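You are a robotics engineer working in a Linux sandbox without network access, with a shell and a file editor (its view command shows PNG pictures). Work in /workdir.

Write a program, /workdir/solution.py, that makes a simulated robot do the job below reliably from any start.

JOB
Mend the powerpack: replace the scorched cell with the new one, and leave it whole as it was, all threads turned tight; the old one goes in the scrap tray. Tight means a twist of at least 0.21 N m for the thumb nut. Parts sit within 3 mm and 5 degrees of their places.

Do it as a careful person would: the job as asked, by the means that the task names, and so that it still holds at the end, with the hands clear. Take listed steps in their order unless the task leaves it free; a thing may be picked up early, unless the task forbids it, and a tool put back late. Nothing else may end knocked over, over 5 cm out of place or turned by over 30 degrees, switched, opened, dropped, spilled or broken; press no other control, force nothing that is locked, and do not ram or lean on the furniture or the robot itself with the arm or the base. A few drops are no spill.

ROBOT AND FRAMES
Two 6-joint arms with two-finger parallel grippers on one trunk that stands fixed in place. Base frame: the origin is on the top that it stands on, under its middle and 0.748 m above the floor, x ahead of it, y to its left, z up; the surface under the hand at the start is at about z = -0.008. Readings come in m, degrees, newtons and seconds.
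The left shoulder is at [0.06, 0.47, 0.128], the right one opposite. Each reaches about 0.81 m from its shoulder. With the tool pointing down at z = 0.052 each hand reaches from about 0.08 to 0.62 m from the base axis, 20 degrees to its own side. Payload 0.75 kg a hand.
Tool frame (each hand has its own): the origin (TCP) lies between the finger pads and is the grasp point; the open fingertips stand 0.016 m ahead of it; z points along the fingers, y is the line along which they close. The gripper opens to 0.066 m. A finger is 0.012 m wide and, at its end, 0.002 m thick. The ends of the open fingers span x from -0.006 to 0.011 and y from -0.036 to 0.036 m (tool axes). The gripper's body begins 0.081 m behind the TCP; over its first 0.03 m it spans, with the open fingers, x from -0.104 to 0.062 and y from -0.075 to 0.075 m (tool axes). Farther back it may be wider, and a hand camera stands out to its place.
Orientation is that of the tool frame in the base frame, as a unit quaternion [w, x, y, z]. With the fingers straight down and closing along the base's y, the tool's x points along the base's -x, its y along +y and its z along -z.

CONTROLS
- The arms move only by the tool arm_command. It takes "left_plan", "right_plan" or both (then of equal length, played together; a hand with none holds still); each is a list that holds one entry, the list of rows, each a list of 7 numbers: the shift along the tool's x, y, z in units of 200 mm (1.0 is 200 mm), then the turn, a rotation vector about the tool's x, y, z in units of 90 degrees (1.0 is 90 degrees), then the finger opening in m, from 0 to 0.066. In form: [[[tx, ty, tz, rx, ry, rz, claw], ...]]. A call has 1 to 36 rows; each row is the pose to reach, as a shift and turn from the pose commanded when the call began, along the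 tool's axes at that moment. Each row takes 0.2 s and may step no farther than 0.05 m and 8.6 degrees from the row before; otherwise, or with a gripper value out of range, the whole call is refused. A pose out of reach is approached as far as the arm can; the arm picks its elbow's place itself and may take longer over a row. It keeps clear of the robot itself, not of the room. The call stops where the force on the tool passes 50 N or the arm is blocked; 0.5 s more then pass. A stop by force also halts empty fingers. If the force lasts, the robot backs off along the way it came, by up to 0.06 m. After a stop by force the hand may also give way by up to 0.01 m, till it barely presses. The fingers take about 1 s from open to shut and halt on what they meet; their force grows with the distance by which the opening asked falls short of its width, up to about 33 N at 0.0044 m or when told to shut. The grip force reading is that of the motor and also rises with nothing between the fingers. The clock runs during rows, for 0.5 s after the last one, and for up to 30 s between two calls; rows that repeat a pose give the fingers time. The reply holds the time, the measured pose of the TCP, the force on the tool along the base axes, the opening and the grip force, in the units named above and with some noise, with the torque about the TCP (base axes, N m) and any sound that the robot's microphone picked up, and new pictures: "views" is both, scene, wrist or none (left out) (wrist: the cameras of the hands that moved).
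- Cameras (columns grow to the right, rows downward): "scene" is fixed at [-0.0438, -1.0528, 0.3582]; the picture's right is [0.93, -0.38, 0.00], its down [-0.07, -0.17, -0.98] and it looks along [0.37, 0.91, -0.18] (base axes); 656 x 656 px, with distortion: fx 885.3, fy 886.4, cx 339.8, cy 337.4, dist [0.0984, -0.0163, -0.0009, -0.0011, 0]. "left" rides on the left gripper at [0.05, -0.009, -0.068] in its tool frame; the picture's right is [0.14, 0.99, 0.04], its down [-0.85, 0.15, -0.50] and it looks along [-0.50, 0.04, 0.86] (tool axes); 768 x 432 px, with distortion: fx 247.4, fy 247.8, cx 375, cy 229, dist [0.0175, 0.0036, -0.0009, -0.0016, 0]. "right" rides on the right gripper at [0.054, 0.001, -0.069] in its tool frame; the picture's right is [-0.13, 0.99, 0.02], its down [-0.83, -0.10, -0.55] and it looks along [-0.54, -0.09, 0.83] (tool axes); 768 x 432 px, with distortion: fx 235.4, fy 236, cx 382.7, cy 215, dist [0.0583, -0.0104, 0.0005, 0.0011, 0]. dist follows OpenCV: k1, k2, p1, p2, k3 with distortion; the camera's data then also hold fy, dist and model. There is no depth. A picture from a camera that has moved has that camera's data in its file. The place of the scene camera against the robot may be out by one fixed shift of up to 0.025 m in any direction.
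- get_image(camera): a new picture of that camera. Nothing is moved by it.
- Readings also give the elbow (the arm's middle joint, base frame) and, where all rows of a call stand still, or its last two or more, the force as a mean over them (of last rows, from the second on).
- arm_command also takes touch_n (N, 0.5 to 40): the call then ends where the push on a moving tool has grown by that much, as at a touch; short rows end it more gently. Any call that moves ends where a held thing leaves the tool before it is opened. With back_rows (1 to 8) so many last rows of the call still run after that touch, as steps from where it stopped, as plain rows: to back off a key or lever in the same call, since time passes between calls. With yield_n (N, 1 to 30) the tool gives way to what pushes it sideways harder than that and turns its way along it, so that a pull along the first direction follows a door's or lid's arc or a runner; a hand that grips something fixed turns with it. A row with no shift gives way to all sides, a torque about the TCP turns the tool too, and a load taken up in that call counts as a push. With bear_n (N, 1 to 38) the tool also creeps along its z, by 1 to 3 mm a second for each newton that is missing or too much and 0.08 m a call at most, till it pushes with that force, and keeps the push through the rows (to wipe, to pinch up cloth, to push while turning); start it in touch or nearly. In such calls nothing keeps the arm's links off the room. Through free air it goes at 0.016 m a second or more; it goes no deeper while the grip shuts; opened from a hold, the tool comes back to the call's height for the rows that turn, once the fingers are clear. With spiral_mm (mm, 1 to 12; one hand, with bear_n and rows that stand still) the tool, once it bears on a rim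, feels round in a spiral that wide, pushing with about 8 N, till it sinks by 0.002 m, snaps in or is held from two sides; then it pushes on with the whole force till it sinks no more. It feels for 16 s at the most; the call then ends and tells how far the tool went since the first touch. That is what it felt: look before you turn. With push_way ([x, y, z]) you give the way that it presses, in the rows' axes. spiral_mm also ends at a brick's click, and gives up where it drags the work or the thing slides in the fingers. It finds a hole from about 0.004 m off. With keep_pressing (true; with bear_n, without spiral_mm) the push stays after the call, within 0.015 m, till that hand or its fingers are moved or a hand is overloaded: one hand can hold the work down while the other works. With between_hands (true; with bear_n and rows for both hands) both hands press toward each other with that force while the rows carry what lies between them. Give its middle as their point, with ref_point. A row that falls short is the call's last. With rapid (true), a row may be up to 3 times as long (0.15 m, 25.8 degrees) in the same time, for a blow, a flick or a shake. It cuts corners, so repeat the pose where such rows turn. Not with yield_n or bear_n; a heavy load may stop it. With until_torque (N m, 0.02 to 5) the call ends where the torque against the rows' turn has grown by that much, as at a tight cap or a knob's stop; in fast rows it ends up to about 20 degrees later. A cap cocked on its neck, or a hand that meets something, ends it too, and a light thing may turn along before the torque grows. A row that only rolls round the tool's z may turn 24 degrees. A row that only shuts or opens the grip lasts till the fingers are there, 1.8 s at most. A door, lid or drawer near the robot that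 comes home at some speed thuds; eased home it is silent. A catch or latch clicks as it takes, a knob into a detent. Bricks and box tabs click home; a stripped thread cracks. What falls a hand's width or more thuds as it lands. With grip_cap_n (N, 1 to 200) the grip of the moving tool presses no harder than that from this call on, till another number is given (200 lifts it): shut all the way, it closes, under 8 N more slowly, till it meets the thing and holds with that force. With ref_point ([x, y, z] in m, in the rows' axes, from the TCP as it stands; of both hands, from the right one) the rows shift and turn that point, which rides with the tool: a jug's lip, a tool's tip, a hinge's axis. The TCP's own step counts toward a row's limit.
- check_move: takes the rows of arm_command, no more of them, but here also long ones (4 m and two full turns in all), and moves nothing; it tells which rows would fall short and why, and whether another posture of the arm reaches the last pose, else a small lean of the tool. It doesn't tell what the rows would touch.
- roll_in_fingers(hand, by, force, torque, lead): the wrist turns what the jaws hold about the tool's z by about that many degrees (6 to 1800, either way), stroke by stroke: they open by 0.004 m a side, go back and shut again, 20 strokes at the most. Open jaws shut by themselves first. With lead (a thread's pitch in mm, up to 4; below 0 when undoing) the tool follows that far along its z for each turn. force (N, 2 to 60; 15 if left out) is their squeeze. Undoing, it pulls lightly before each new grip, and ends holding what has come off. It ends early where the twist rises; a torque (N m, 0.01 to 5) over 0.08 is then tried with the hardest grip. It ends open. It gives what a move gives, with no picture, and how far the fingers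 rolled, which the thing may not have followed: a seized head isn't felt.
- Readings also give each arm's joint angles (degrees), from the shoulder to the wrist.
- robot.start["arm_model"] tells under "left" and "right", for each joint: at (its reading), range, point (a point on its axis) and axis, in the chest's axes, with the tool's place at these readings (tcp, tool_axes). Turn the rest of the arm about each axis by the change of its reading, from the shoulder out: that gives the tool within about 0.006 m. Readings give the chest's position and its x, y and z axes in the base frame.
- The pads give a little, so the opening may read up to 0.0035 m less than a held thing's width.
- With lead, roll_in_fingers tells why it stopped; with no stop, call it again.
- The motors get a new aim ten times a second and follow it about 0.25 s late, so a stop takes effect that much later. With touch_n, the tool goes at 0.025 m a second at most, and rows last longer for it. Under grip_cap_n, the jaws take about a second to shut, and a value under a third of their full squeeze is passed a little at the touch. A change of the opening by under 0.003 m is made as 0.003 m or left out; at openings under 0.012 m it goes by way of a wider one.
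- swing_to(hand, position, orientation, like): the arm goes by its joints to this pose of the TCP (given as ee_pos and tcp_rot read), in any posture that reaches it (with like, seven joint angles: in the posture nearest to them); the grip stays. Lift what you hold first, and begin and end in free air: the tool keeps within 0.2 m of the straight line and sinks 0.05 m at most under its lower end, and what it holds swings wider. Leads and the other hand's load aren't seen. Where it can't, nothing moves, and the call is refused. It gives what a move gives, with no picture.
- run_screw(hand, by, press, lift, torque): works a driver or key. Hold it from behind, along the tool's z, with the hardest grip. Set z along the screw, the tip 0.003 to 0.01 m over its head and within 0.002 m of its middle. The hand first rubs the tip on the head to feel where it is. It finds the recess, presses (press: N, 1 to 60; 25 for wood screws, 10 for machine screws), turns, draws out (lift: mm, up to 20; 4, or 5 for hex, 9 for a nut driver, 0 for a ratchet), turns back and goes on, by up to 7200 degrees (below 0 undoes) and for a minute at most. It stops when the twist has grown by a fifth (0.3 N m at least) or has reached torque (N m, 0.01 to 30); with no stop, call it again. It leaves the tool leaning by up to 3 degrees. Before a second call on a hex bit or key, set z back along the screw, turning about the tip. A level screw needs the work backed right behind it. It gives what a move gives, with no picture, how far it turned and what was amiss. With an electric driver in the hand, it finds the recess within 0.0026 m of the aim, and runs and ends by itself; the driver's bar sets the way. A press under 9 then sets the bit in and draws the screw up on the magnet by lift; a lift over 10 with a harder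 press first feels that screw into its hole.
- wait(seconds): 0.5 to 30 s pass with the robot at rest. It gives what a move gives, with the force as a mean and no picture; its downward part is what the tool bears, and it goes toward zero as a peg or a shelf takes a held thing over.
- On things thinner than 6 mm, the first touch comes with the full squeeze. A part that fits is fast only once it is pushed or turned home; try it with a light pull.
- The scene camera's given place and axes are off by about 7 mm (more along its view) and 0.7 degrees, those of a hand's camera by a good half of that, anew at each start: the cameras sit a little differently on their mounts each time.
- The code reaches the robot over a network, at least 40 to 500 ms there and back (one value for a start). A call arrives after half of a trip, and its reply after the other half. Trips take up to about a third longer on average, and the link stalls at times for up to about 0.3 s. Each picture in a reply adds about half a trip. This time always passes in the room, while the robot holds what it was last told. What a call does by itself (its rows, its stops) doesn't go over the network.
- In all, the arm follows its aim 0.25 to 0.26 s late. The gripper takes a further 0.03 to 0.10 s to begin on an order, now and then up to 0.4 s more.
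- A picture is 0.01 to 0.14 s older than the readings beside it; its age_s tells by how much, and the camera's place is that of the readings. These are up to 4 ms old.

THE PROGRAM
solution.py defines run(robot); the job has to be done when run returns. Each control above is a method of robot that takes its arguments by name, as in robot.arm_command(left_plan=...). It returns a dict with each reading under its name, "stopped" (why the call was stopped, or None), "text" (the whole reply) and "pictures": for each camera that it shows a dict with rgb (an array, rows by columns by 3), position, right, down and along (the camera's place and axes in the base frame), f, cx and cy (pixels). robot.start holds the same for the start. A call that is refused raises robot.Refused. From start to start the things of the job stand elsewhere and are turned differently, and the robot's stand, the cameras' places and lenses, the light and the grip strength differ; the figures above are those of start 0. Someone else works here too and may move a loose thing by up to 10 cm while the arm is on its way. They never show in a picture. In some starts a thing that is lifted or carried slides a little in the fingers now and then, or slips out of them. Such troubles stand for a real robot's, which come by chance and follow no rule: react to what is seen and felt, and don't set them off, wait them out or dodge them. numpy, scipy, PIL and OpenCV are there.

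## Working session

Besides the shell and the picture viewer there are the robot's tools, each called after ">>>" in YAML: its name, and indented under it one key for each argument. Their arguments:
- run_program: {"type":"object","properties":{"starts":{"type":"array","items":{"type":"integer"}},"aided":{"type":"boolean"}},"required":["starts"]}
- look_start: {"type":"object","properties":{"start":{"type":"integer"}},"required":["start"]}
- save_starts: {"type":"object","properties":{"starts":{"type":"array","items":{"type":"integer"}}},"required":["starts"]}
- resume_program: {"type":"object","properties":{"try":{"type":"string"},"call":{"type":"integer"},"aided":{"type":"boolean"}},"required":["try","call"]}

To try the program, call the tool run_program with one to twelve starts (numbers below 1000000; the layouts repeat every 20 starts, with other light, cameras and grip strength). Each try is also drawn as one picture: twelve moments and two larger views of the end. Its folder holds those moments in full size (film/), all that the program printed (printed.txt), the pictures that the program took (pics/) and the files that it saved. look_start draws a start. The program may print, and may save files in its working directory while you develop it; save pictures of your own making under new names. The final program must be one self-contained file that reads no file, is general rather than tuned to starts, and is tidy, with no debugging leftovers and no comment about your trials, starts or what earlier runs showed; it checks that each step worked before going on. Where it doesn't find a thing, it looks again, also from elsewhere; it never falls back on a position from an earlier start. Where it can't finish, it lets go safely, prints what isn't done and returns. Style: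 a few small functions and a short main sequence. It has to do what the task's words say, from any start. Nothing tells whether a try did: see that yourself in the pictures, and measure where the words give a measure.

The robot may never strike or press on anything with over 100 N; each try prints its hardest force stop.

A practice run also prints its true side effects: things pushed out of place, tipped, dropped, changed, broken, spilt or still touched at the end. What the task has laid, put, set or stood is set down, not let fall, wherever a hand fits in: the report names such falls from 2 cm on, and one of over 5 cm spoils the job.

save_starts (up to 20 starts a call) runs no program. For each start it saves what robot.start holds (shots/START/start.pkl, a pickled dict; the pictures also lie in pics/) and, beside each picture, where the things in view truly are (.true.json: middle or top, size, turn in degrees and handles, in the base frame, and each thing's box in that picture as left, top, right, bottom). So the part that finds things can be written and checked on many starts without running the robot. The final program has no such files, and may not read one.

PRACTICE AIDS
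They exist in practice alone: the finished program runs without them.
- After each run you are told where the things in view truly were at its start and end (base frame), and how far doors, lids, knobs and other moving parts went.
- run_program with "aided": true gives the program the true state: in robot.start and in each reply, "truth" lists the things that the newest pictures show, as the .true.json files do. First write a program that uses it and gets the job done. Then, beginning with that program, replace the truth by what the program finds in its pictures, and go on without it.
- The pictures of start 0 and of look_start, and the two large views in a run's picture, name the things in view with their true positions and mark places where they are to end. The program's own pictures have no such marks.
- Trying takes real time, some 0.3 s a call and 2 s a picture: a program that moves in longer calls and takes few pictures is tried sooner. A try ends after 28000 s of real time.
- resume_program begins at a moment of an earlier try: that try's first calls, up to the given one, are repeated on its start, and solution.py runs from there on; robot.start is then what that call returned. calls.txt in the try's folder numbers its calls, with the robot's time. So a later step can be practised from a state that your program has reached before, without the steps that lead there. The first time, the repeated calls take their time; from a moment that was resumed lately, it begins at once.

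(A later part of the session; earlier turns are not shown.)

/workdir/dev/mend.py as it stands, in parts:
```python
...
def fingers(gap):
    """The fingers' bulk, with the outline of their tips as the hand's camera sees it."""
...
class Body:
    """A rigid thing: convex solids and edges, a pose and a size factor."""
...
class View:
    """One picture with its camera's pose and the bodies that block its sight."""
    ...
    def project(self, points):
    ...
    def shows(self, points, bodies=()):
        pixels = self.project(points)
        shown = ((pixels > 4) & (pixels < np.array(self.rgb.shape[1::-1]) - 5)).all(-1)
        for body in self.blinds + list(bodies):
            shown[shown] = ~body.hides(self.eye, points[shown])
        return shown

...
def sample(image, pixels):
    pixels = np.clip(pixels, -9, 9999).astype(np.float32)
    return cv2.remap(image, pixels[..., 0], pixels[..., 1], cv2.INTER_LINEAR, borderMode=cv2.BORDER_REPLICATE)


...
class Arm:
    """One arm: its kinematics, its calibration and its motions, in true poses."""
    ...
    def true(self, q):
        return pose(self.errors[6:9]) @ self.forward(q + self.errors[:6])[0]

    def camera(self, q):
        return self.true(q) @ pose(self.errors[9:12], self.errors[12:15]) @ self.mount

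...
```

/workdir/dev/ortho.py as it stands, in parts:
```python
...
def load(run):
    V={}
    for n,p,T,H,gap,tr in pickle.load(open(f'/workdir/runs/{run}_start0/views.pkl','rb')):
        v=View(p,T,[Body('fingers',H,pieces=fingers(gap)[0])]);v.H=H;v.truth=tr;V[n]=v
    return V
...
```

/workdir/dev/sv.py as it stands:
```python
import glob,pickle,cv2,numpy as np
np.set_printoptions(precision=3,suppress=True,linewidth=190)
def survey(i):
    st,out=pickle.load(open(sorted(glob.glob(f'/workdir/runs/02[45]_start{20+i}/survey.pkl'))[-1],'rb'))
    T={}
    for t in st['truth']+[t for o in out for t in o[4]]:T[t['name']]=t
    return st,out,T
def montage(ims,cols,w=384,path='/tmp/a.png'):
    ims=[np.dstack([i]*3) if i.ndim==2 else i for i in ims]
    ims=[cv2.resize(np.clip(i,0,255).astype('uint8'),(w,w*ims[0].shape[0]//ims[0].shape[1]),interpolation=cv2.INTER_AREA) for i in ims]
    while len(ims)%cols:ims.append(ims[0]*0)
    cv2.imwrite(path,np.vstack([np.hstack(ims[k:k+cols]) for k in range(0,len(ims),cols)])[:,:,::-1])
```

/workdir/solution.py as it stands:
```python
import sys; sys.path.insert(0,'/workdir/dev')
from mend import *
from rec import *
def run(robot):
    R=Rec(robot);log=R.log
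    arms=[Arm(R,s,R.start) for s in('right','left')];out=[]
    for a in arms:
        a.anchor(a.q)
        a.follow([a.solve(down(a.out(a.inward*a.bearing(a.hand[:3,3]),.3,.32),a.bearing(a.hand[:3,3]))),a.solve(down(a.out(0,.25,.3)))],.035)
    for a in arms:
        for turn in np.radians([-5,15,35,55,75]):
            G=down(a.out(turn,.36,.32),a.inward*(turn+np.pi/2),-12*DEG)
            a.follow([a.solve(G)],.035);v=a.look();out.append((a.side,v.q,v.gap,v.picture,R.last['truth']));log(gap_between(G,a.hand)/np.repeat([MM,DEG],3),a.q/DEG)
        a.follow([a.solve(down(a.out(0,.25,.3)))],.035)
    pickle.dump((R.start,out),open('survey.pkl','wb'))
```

View /tmp/a.png

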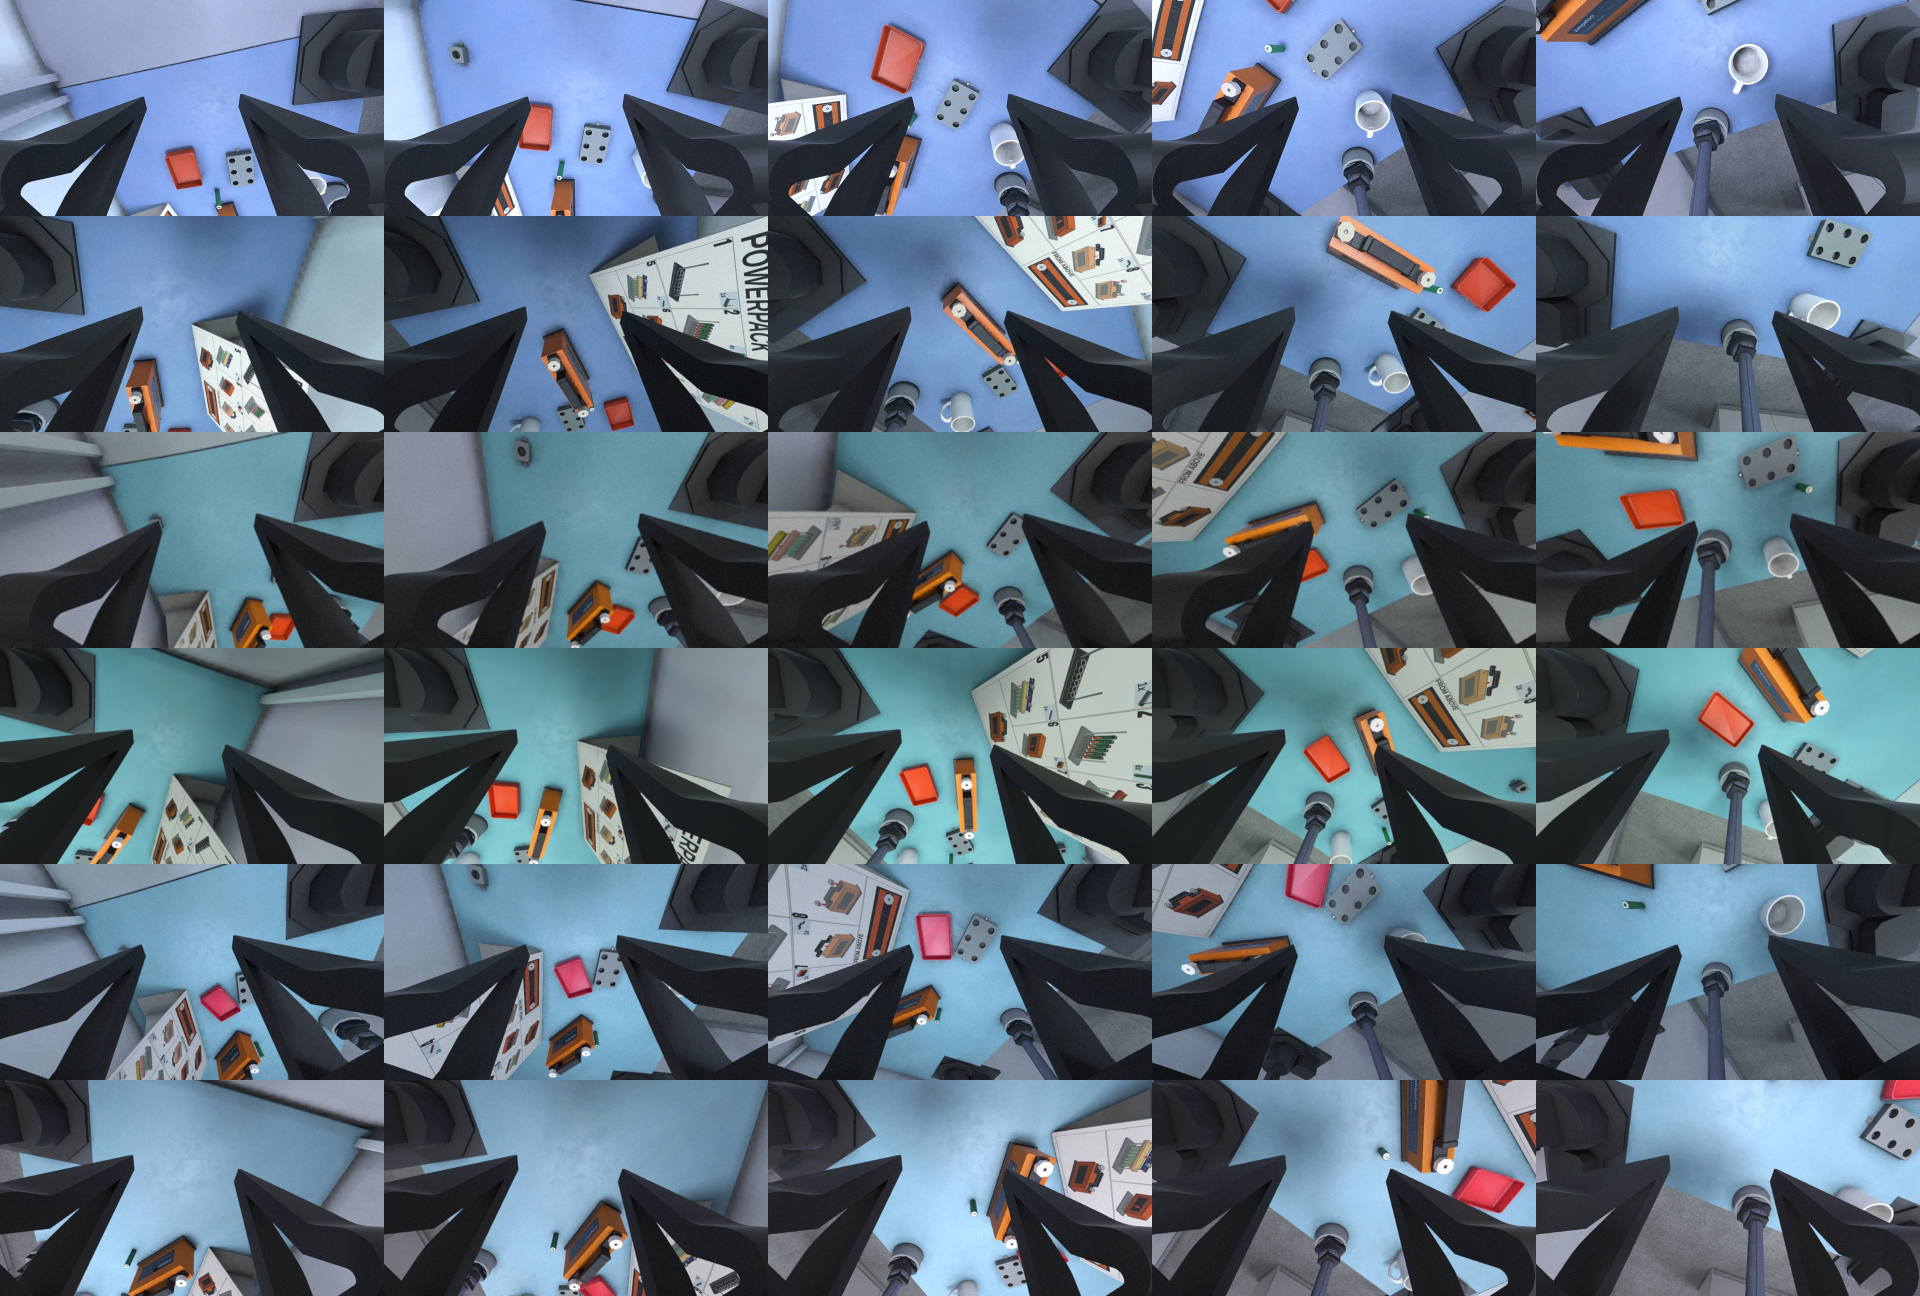

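```bash
cd /workdir/dev && cat > t1.py <<'EOF'
from sv import *
from mend import *
def views_of(i):
    st,out,T=survey(i);arms={s:Arm(None,s,st) for s in('left','right')};V=[]
    for side,q,gap,pic,_ in out:
        a=arms[side];v=View(pic,a.camera(q),[Body('fingers',a.true(q),pieces=fingers(gap)[0])]);v.q=q;v.arm=a;V.append(v)
    return arms,V,T
if __name__=='__main__':
    ims=[]
    for i in range(20):
        arms,V,T=views_of(i)
        for side,k in(('right',2),('left',8)):
            a=arms[side];g=np.array([a.out(t,r,0) for t in np.radians(range(-10,60,3)) for r in np.arange(.22,.45,.02)])
            c=np.median(np.vstack([sample(v.rgb,v.project(g[v.shows(g)])[None])[0] for v in V if v.arm is a and v.shows(g).any()]),0)
            L=np.log((cv2.GaussianBlur(V[k].rgb,(0,0),1.2)+5)/(c+5));d=norm(L-L.mean(2,keepdims=True),axis=2)
            own=norm(np.log(c+5)-np.log(c+5).mean())
            print(i,side,c.round(),round(own,2),end='; ')
            if side=='left':print()
            m=np.dstack([d<.04,d<.07,d<.1])*255.;m[L.mean(2)<-.6]*=.3;ims.append(m)
    montage(ims,6,320)
EOF
python3 t1.py
```

```text
0 right [140. 172. 236.] 0.36; 0 left [107. 137. 178.] 0.35; 
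1 right [ 97. 118. 132.] 0.21; 1 left [106. 117. 140.] 0.19; 
2 right [122. 146. 160.] 0.19; 2 left [122. 139. 154.] 0.16; 
3 right [155. 200. 249.] 0.33; 3 left [114. 139. 193.] 0.36; 
4 right [ 90. 122. 147.] 0.34; 4 left [101. 117. 133.] 0.19; 
5 right [149. 169. 184.] 0.15; 5 left [126. 145. 176.] 0.23; 
6 right [114. 140. 149.] 0.19; 6 left [119. 134. 143.] 0.13; 
7 right [ 88. 112. 126.] 0.25; 7 left [ 84. 116. 121.] 0.27; 
8 right [111. 137. 160.] 0.25; 8 left [111. 137. 172.] 0.3; 
9 right [144. 169. 193.] 0.2; 9 left [130. 163. 174.] 0.21; 
10 right [ 89. 109. 140.] 0.31; 10 left [108. 140. 202.] 0.43; 
11 right [113. 133. 139.] 0.15; 11 left [107. 126. 137.] 0.17; 
12 right [112. 127. 149.] 0.19; 12 left [118. 127. 145.] 0.14; 
13 right [113. 140. 162.] 0.25; 13 left [146. 160. 179.] 0.14; 
14 right [141. 178. 200.] 0.25; 14 left [106. 129. 143.] 0.2; 
15 right [105. 152. 167.] 0.33; 15 left [107. 161. 168.] 0.34; 
16 right [129. 160. 172.] 0.21; 16 left [131. 160. 179.] 0.22; 
17 right [122. 142. 198.] 0.34; 17 left [156. 156. 196.] 0.18; 
18 right [135. 152. 166.] 0.14; 18 left [147. 172. 177.] 0.14; 
19 right [124. 158. 185.] 0.27; 19 left [147. 183. 211.] 0.25; 
```

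View /tmp/a.png

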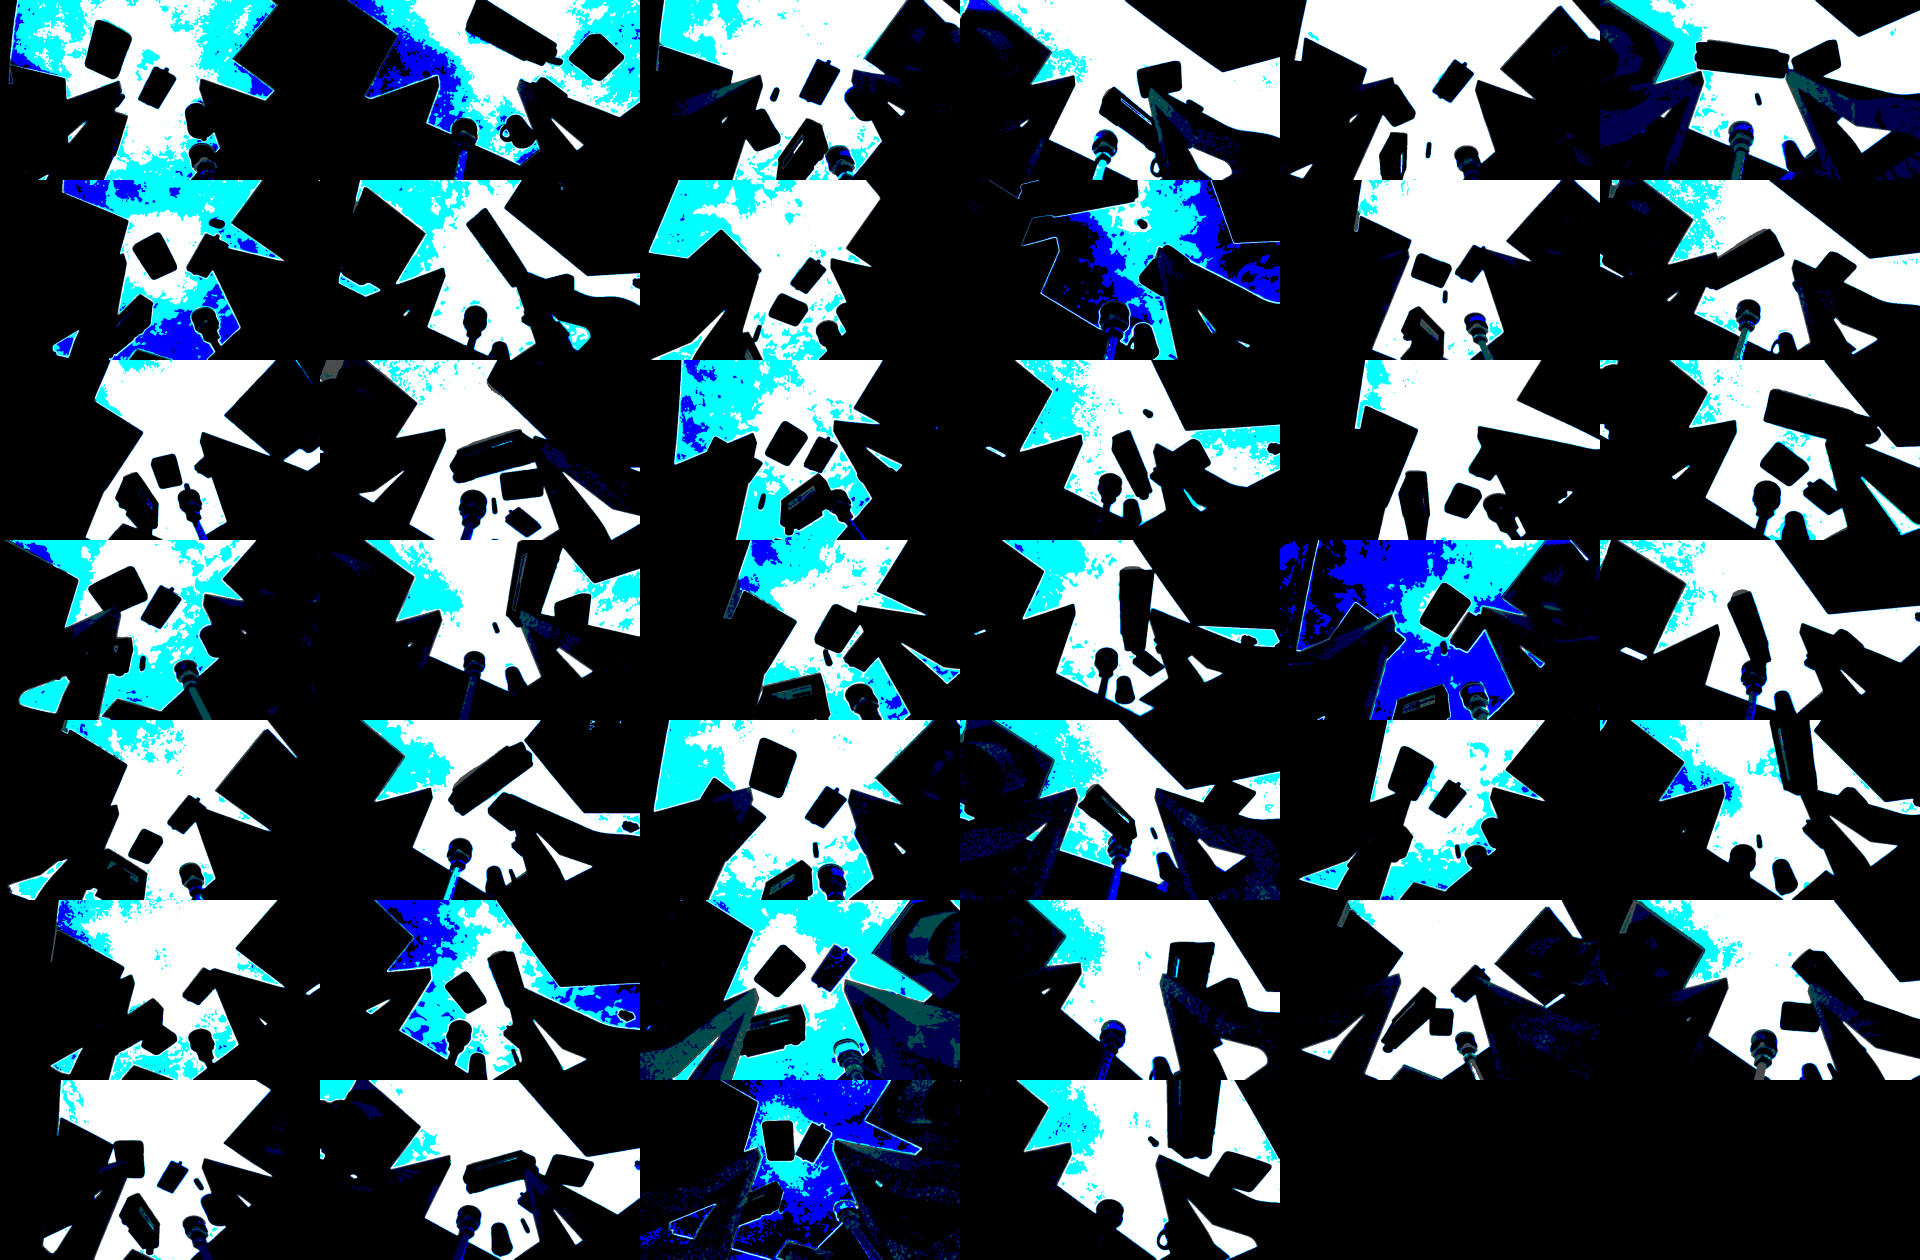

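```bash
cd /workdir/dev && python3 -c "
from sv import *
for i in range(20):
    st,out,T=survey(i);print(i,T['scrap tray']['size'],T['powerpack base']['size'],T['cell']['size'],T['leaflet']['size'],T.get('mug',{}).get('size'),[k for k in T if k not in ('powerpack base', 'cell', 'pack hood', 'carrying handle', 'thumb nut', 'pack scrap', 'scrap tray', 'leaflet', 'mug')])
ims=[survey(i)[1][6][3]['rgb'][::-1,::-1][130:,:400] for i in range(20)]
montage(ims,5,400)
"
```

```text
0 [0.14, 0.095, 0.029] [0.22, 0.072, 0.13] [0.018, 0.018, 0.065] [0.402, 0.184, 0.254] [0.116, 0.078, 0.095] []
1 [0.136, 0.097, 0.029] [0.227, 0.074, 0.134] [0.019, 0.019, 0.067] [0.454, 0.208, 0.287] [0.116, 0.078, 0.095] []
2 [0.137, 0.093, 0.029] [0.224, 0.073, 0.132] [0.018, 0.018, 0.066] [0.42, 0.193, 0.265] [0.116, 0.078, 0.095] []
3 [0.132, 0.095, 0.029] [0.229, 0.075, 0.135] [0.019, 0.019, 0.068] [0.42, 0.193, 0.265] [0.116, 0.078, 0.095] []
4 [0.13, 0.098, 0.029] [0.216, 0.071, 0.128] [0.018, 0.018, 0.064] [0.392, 0.18, 0.248] [0.116, 0.078, 0.095] []
5 [0.139, 0.099, 0.028] [0.228, 0.075, 0.134] [0.019, 0.019, 0.067] [0.443, 0.203, 0.28] [0.116, 0.078, 0.095] []
6 [0.137, 0.093, 0.03] [0.221, 0.072, 0.13] [0.018, 0.018, 0.065] [0.398, 0.183, 0.252] [0.116, 0.078, 0.095] []
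7 [0.131, 0.094, 0.029] [0.218, 0.071, 0.129] [0.018, 0.018, 0.065] [0.396, 0.182, 0.25] [0.116, 0.078, 0.095] []
8 [0.133, 0.098, 0.028] [0.235, 0.077, 0.139] [0.019, 0.019, 0.07] [0.394, 0.181, 0.249] [0.116, 0.078, 0.095] []
9 [0.138, 0.096, 0.03] [0.222, 0.073, 0.131] [0.018, 0.018, 0.066] [0.448, 0.205, 0.283] [0.116, 0.078, 0.095] []
10 [0.135, 0.094, 0.03] [0.237, 0.077, 0.139] [0.019, 0.019, 0.07] [0.405, 0.185, 0.256] [0.116, 0.078, 0.095] []
11 [0.136, 0.099, 0.029] [0.209, 0.068, 0.123] [0.017, 0.017, 0.062] [0.392, 0.18, 0.248] [0.116, 0.078, 0.095] []
12 [0.132, 0.095, 0.029] [0.233, 0.076, 0.137] [0.019, 0.019, 0.069] [0.39, 0.179, 0.247] [0.116, 0.078, 0.095] []
13 [0.13, 0.093, 0.028] [0.208, 0.068, 0.122] [0.017, 0.017, 0.061] [0.416, 0.191, 0.263] [0.116, 0.078, 0.095] []
14 [0.138, 0.097, 0.028] [0.218, 0.071, 0.128] [0.018, 0.018, 0.064] [0.407, 0.187, 0.257] [0.116, 0.078, 0.095] []
15 [0.14, 0.094, 0.028] [0.212, 0.069, 0.125] [0.017, 0.017, 0.062] [0.435, 0.199, 0.275] [0.116, 0.078, 0.095] []
16 [0.14, 0.093, 0.028] [0.223, 0.073, 0.131] [0.018, 0.018, 0.066] [0.4, 0.184, 0.253] [0.116, 0.078, 0.095] []
17 [0.131, 0.098, 0.029] [0.237, 0.078, 0.14] [0.019, 0.019, 0.07] [0.413, 0.19, 0.261] [0.116, 0.078, 0.095] []
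18 [0.139, 0.098, 0.029] [0.217, 0.071, 0.128] [0.018, 0.018, 0.064] [0.43, 0.197, 0.272] [0.116, 0.078, 0.095] []
19 [0.132, 0.094, 0.03] [0.216, 0.071, 0.127] [0.018, 0.018, 0.064] [0.443, 0.203, 0.28] [0.116, 0.078, 0.095] []
```

View /tmp/a.png

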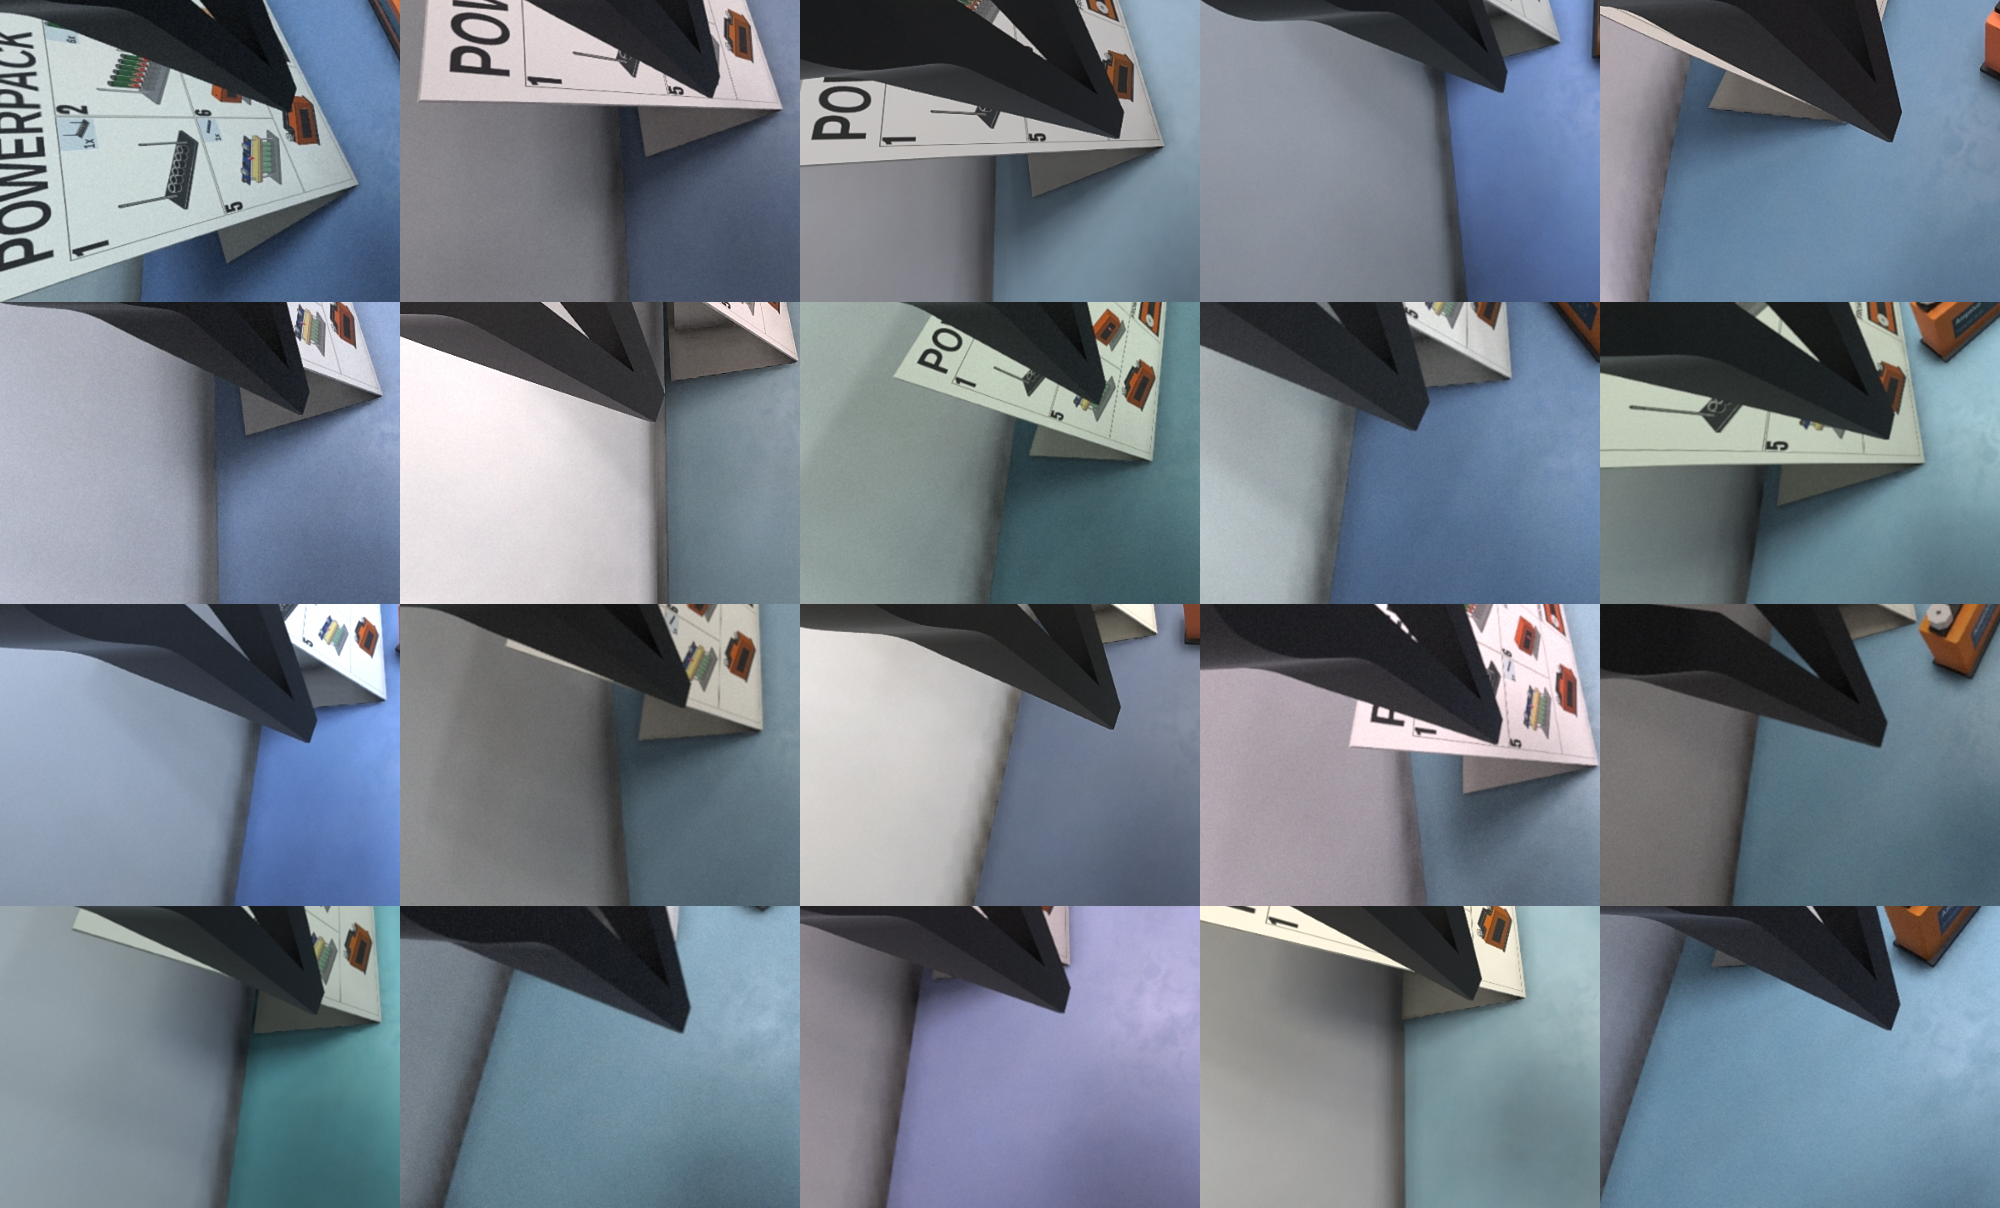

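```bash
cd /workdir/dev && python3 - <<'EOF'
import pickle,cv2,numpy as np
from sv import *
ims=[]
for run in('012','013','014','015'):
    V=pickle.load(open(f'/workdir/runs/{run}_start0/views.pkl','rb'));print(run,len(V))
    for k,v in enumerate(V):
        if run in('013','014'):
            im=v[1]['rgb'].copy();cv2.putText(im,f'{run}:{k}',(5,420),0,1.2,(255,255,0),3);ims.append(im)
montage(ims,8,250)
EOF
cat ../runs/013_start0/solution.py | tail -32; cat ../runs/014_start0/solution.py | tail -16
```

```text
012 28
013 35
014 33
015 23
def run(robot):
    R=Rec(robot);log=R.log
    st,err,mount,pack=pickle.load(open('/workdir/runs/008_start0/state.pkl','rb'))
    a=Arm(R,'left',st);a.errors=err;a.mount=mount;a.note(R.wait(seconds=.5));a.claw=.066;a.anchor(a.q)
    views=[]
    def look():
        v=a.look();views.append((R.npic,v.picture,v.T,a.hand,a.gap,R.last['truth']));pickle.dump(views,open('views.pkl','wb'));return v
    def tr(*n): return [(t['name'],t['centre'],t['yaw'],t['tilt']) for t in R.last['truth'] if any(k in t['name'] for k in n)]
    y0=yaw_of(pack.T);y0=a.bearing(pack.T[:3,3])+wrap(y0-a.bearing(pack.T[:3,3]),np.pi)
    def tour(c,y0,L):
        for yaw,lean,d in L:
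            G=down((0,0,0),y0+yaw*DEG,lean*DEG);G[:3,3]=c-G[:3,:3]@(np.array([.05,0,-.07])+d*np.array([-.25,0,.97]))
            q=a.joints(G)
            if q is None:continue
            a.claw=OPEN;a.follow([q]);v=look()
        return v
    base=Body('base',pack.T,pack.size);top=Body('b',pack.T@flat(z=.093),1.,[prism(rect(196,40),-18,4)])
    v=tour(pack.world((0,0,.08)),y0,((90,10,.22),));log(v.fit(base,[top]),twist(base.T));pack.T=level(base.T,pack.T[2,3])
    for name,z0,op,spot in(('board',.093,.052,(.10,.15)),('pad',.083,.05,(.17,.15)),('bar',.075,.05,(.24,.15))):
        G=down(pack.world((0,0,z0+(.013 if name!='pad' else .019))),yaw_of(pack.T));a.claw=op
        a.follow([a.solve(flat(z=.07)@G)]);look()
        a.follow([a.hover(G,.03)]);log(name,gap_between(G,a.hand),a.settle(G),gap_between(G,a.hand));a.dip(G);log('dip',gap_between(G,a.hand));look()
        a.aim[1]=a.aim[1];mid=a.aim.copy();mid[1]=(a.q+.55*a.droop(a.q))[1]
        a.play([mid]*3,[op,0,0]);log('gap',a.gap,gap_between(G,a.hand));look()
        a.slide(flat(z=.15-z0)@a.hand,pace=.008);log('lifted',a.gap,gap_between(G,a.hand));look();log(tr(name,'base'))
        P=down((*spot,G[2,3]-z0),-90*DEG)
        H=P.copy();H[2,3]=a.hand[2,3];a.follow([a.solve(H)]);a.follow([a.hover(P,.025)]);a.dip(P,beyond=.5*DEG);log(gap_between(P,a.hand));look();a.set_claw(op);a.slide(flat(z=.19-P[2,3])@P);look();log(tr(name))
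        tour(pack.world((0,0,.08)),y0,((90,10,.2),(90,-15,.19)))
    tour(pack.world((0,0,.05)),y0,((90,35,.22),(0,0,.22),(45,20,.22)))
    tour(np.array([.17,.15,0]),-90*DEG,((90,-10,.27),(90,-10,.16),(0,-10,.16),(0,0,.27)))
    tour(np.array([.36,.5,0]),0,((0,-10,.27),(90,-10,.25),(-90,0,.25)))
    log(R.last['truth'])
        for i in range(3):
            if a.hand[2,3]<G[2,3]-.004:break
            J=a.forward(a.q)[1][[0,1,5],3:]
            a.play([a.aim+np.r_[0,0,0,np.linalg.solve(J,min(1,t/10,(35-t)/10)*np.array([.005*np.cos(t*1.),.005*np.sin(t*1.),2.5*DEG*np.sin(t*.62)]))] for t in range(36)])
            log(' wiggled',gap_between(G@pose(pt),a.hand@pose(pt))/U)
        else:raise Trouble('miss')
        a.slide(flat(z=-.002)@H,pace=.008);log(' home',gap_between(H,a.hand)/U)
        poise(min(OPEN,(WIDE[k]+10)*MM));a.slide(flat(z=.05)@H);a.claw=OPEN
    seebase()
    c=Body('cell',base.T@flat(.0375,0,.01),base.size);take(c,facing(base.T));a.slide(flat(z=.1)@a.hand,pace=.008);look();log(tr('scor','base'))
    v=look();log(v.fit(base),twist(base.T)/U);base.T=level(base.T)
    fit_on(c,base.T@flat(.0375,0,.01),.018,.06)
    for k,T in(('bar',flat(.241,.149,table,-90*DEG)),('pad',flat(.169,.15,table,-90*DEG)),('board',flat(.102,.15,table,-90*DEG)),('hood',flat(.356,.578,table,0)),('handle',flat(.354,.5,table,0))):
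        seebase();b=Body(k,T,base.size);take(b)
        fit_on(b,base.T@flat(z=SEAT[k]*MM),(129-SEAT[k]-HOLE[k])*MM,.03+HOLE[k]*MM);on.append(k)
    seebase()
```

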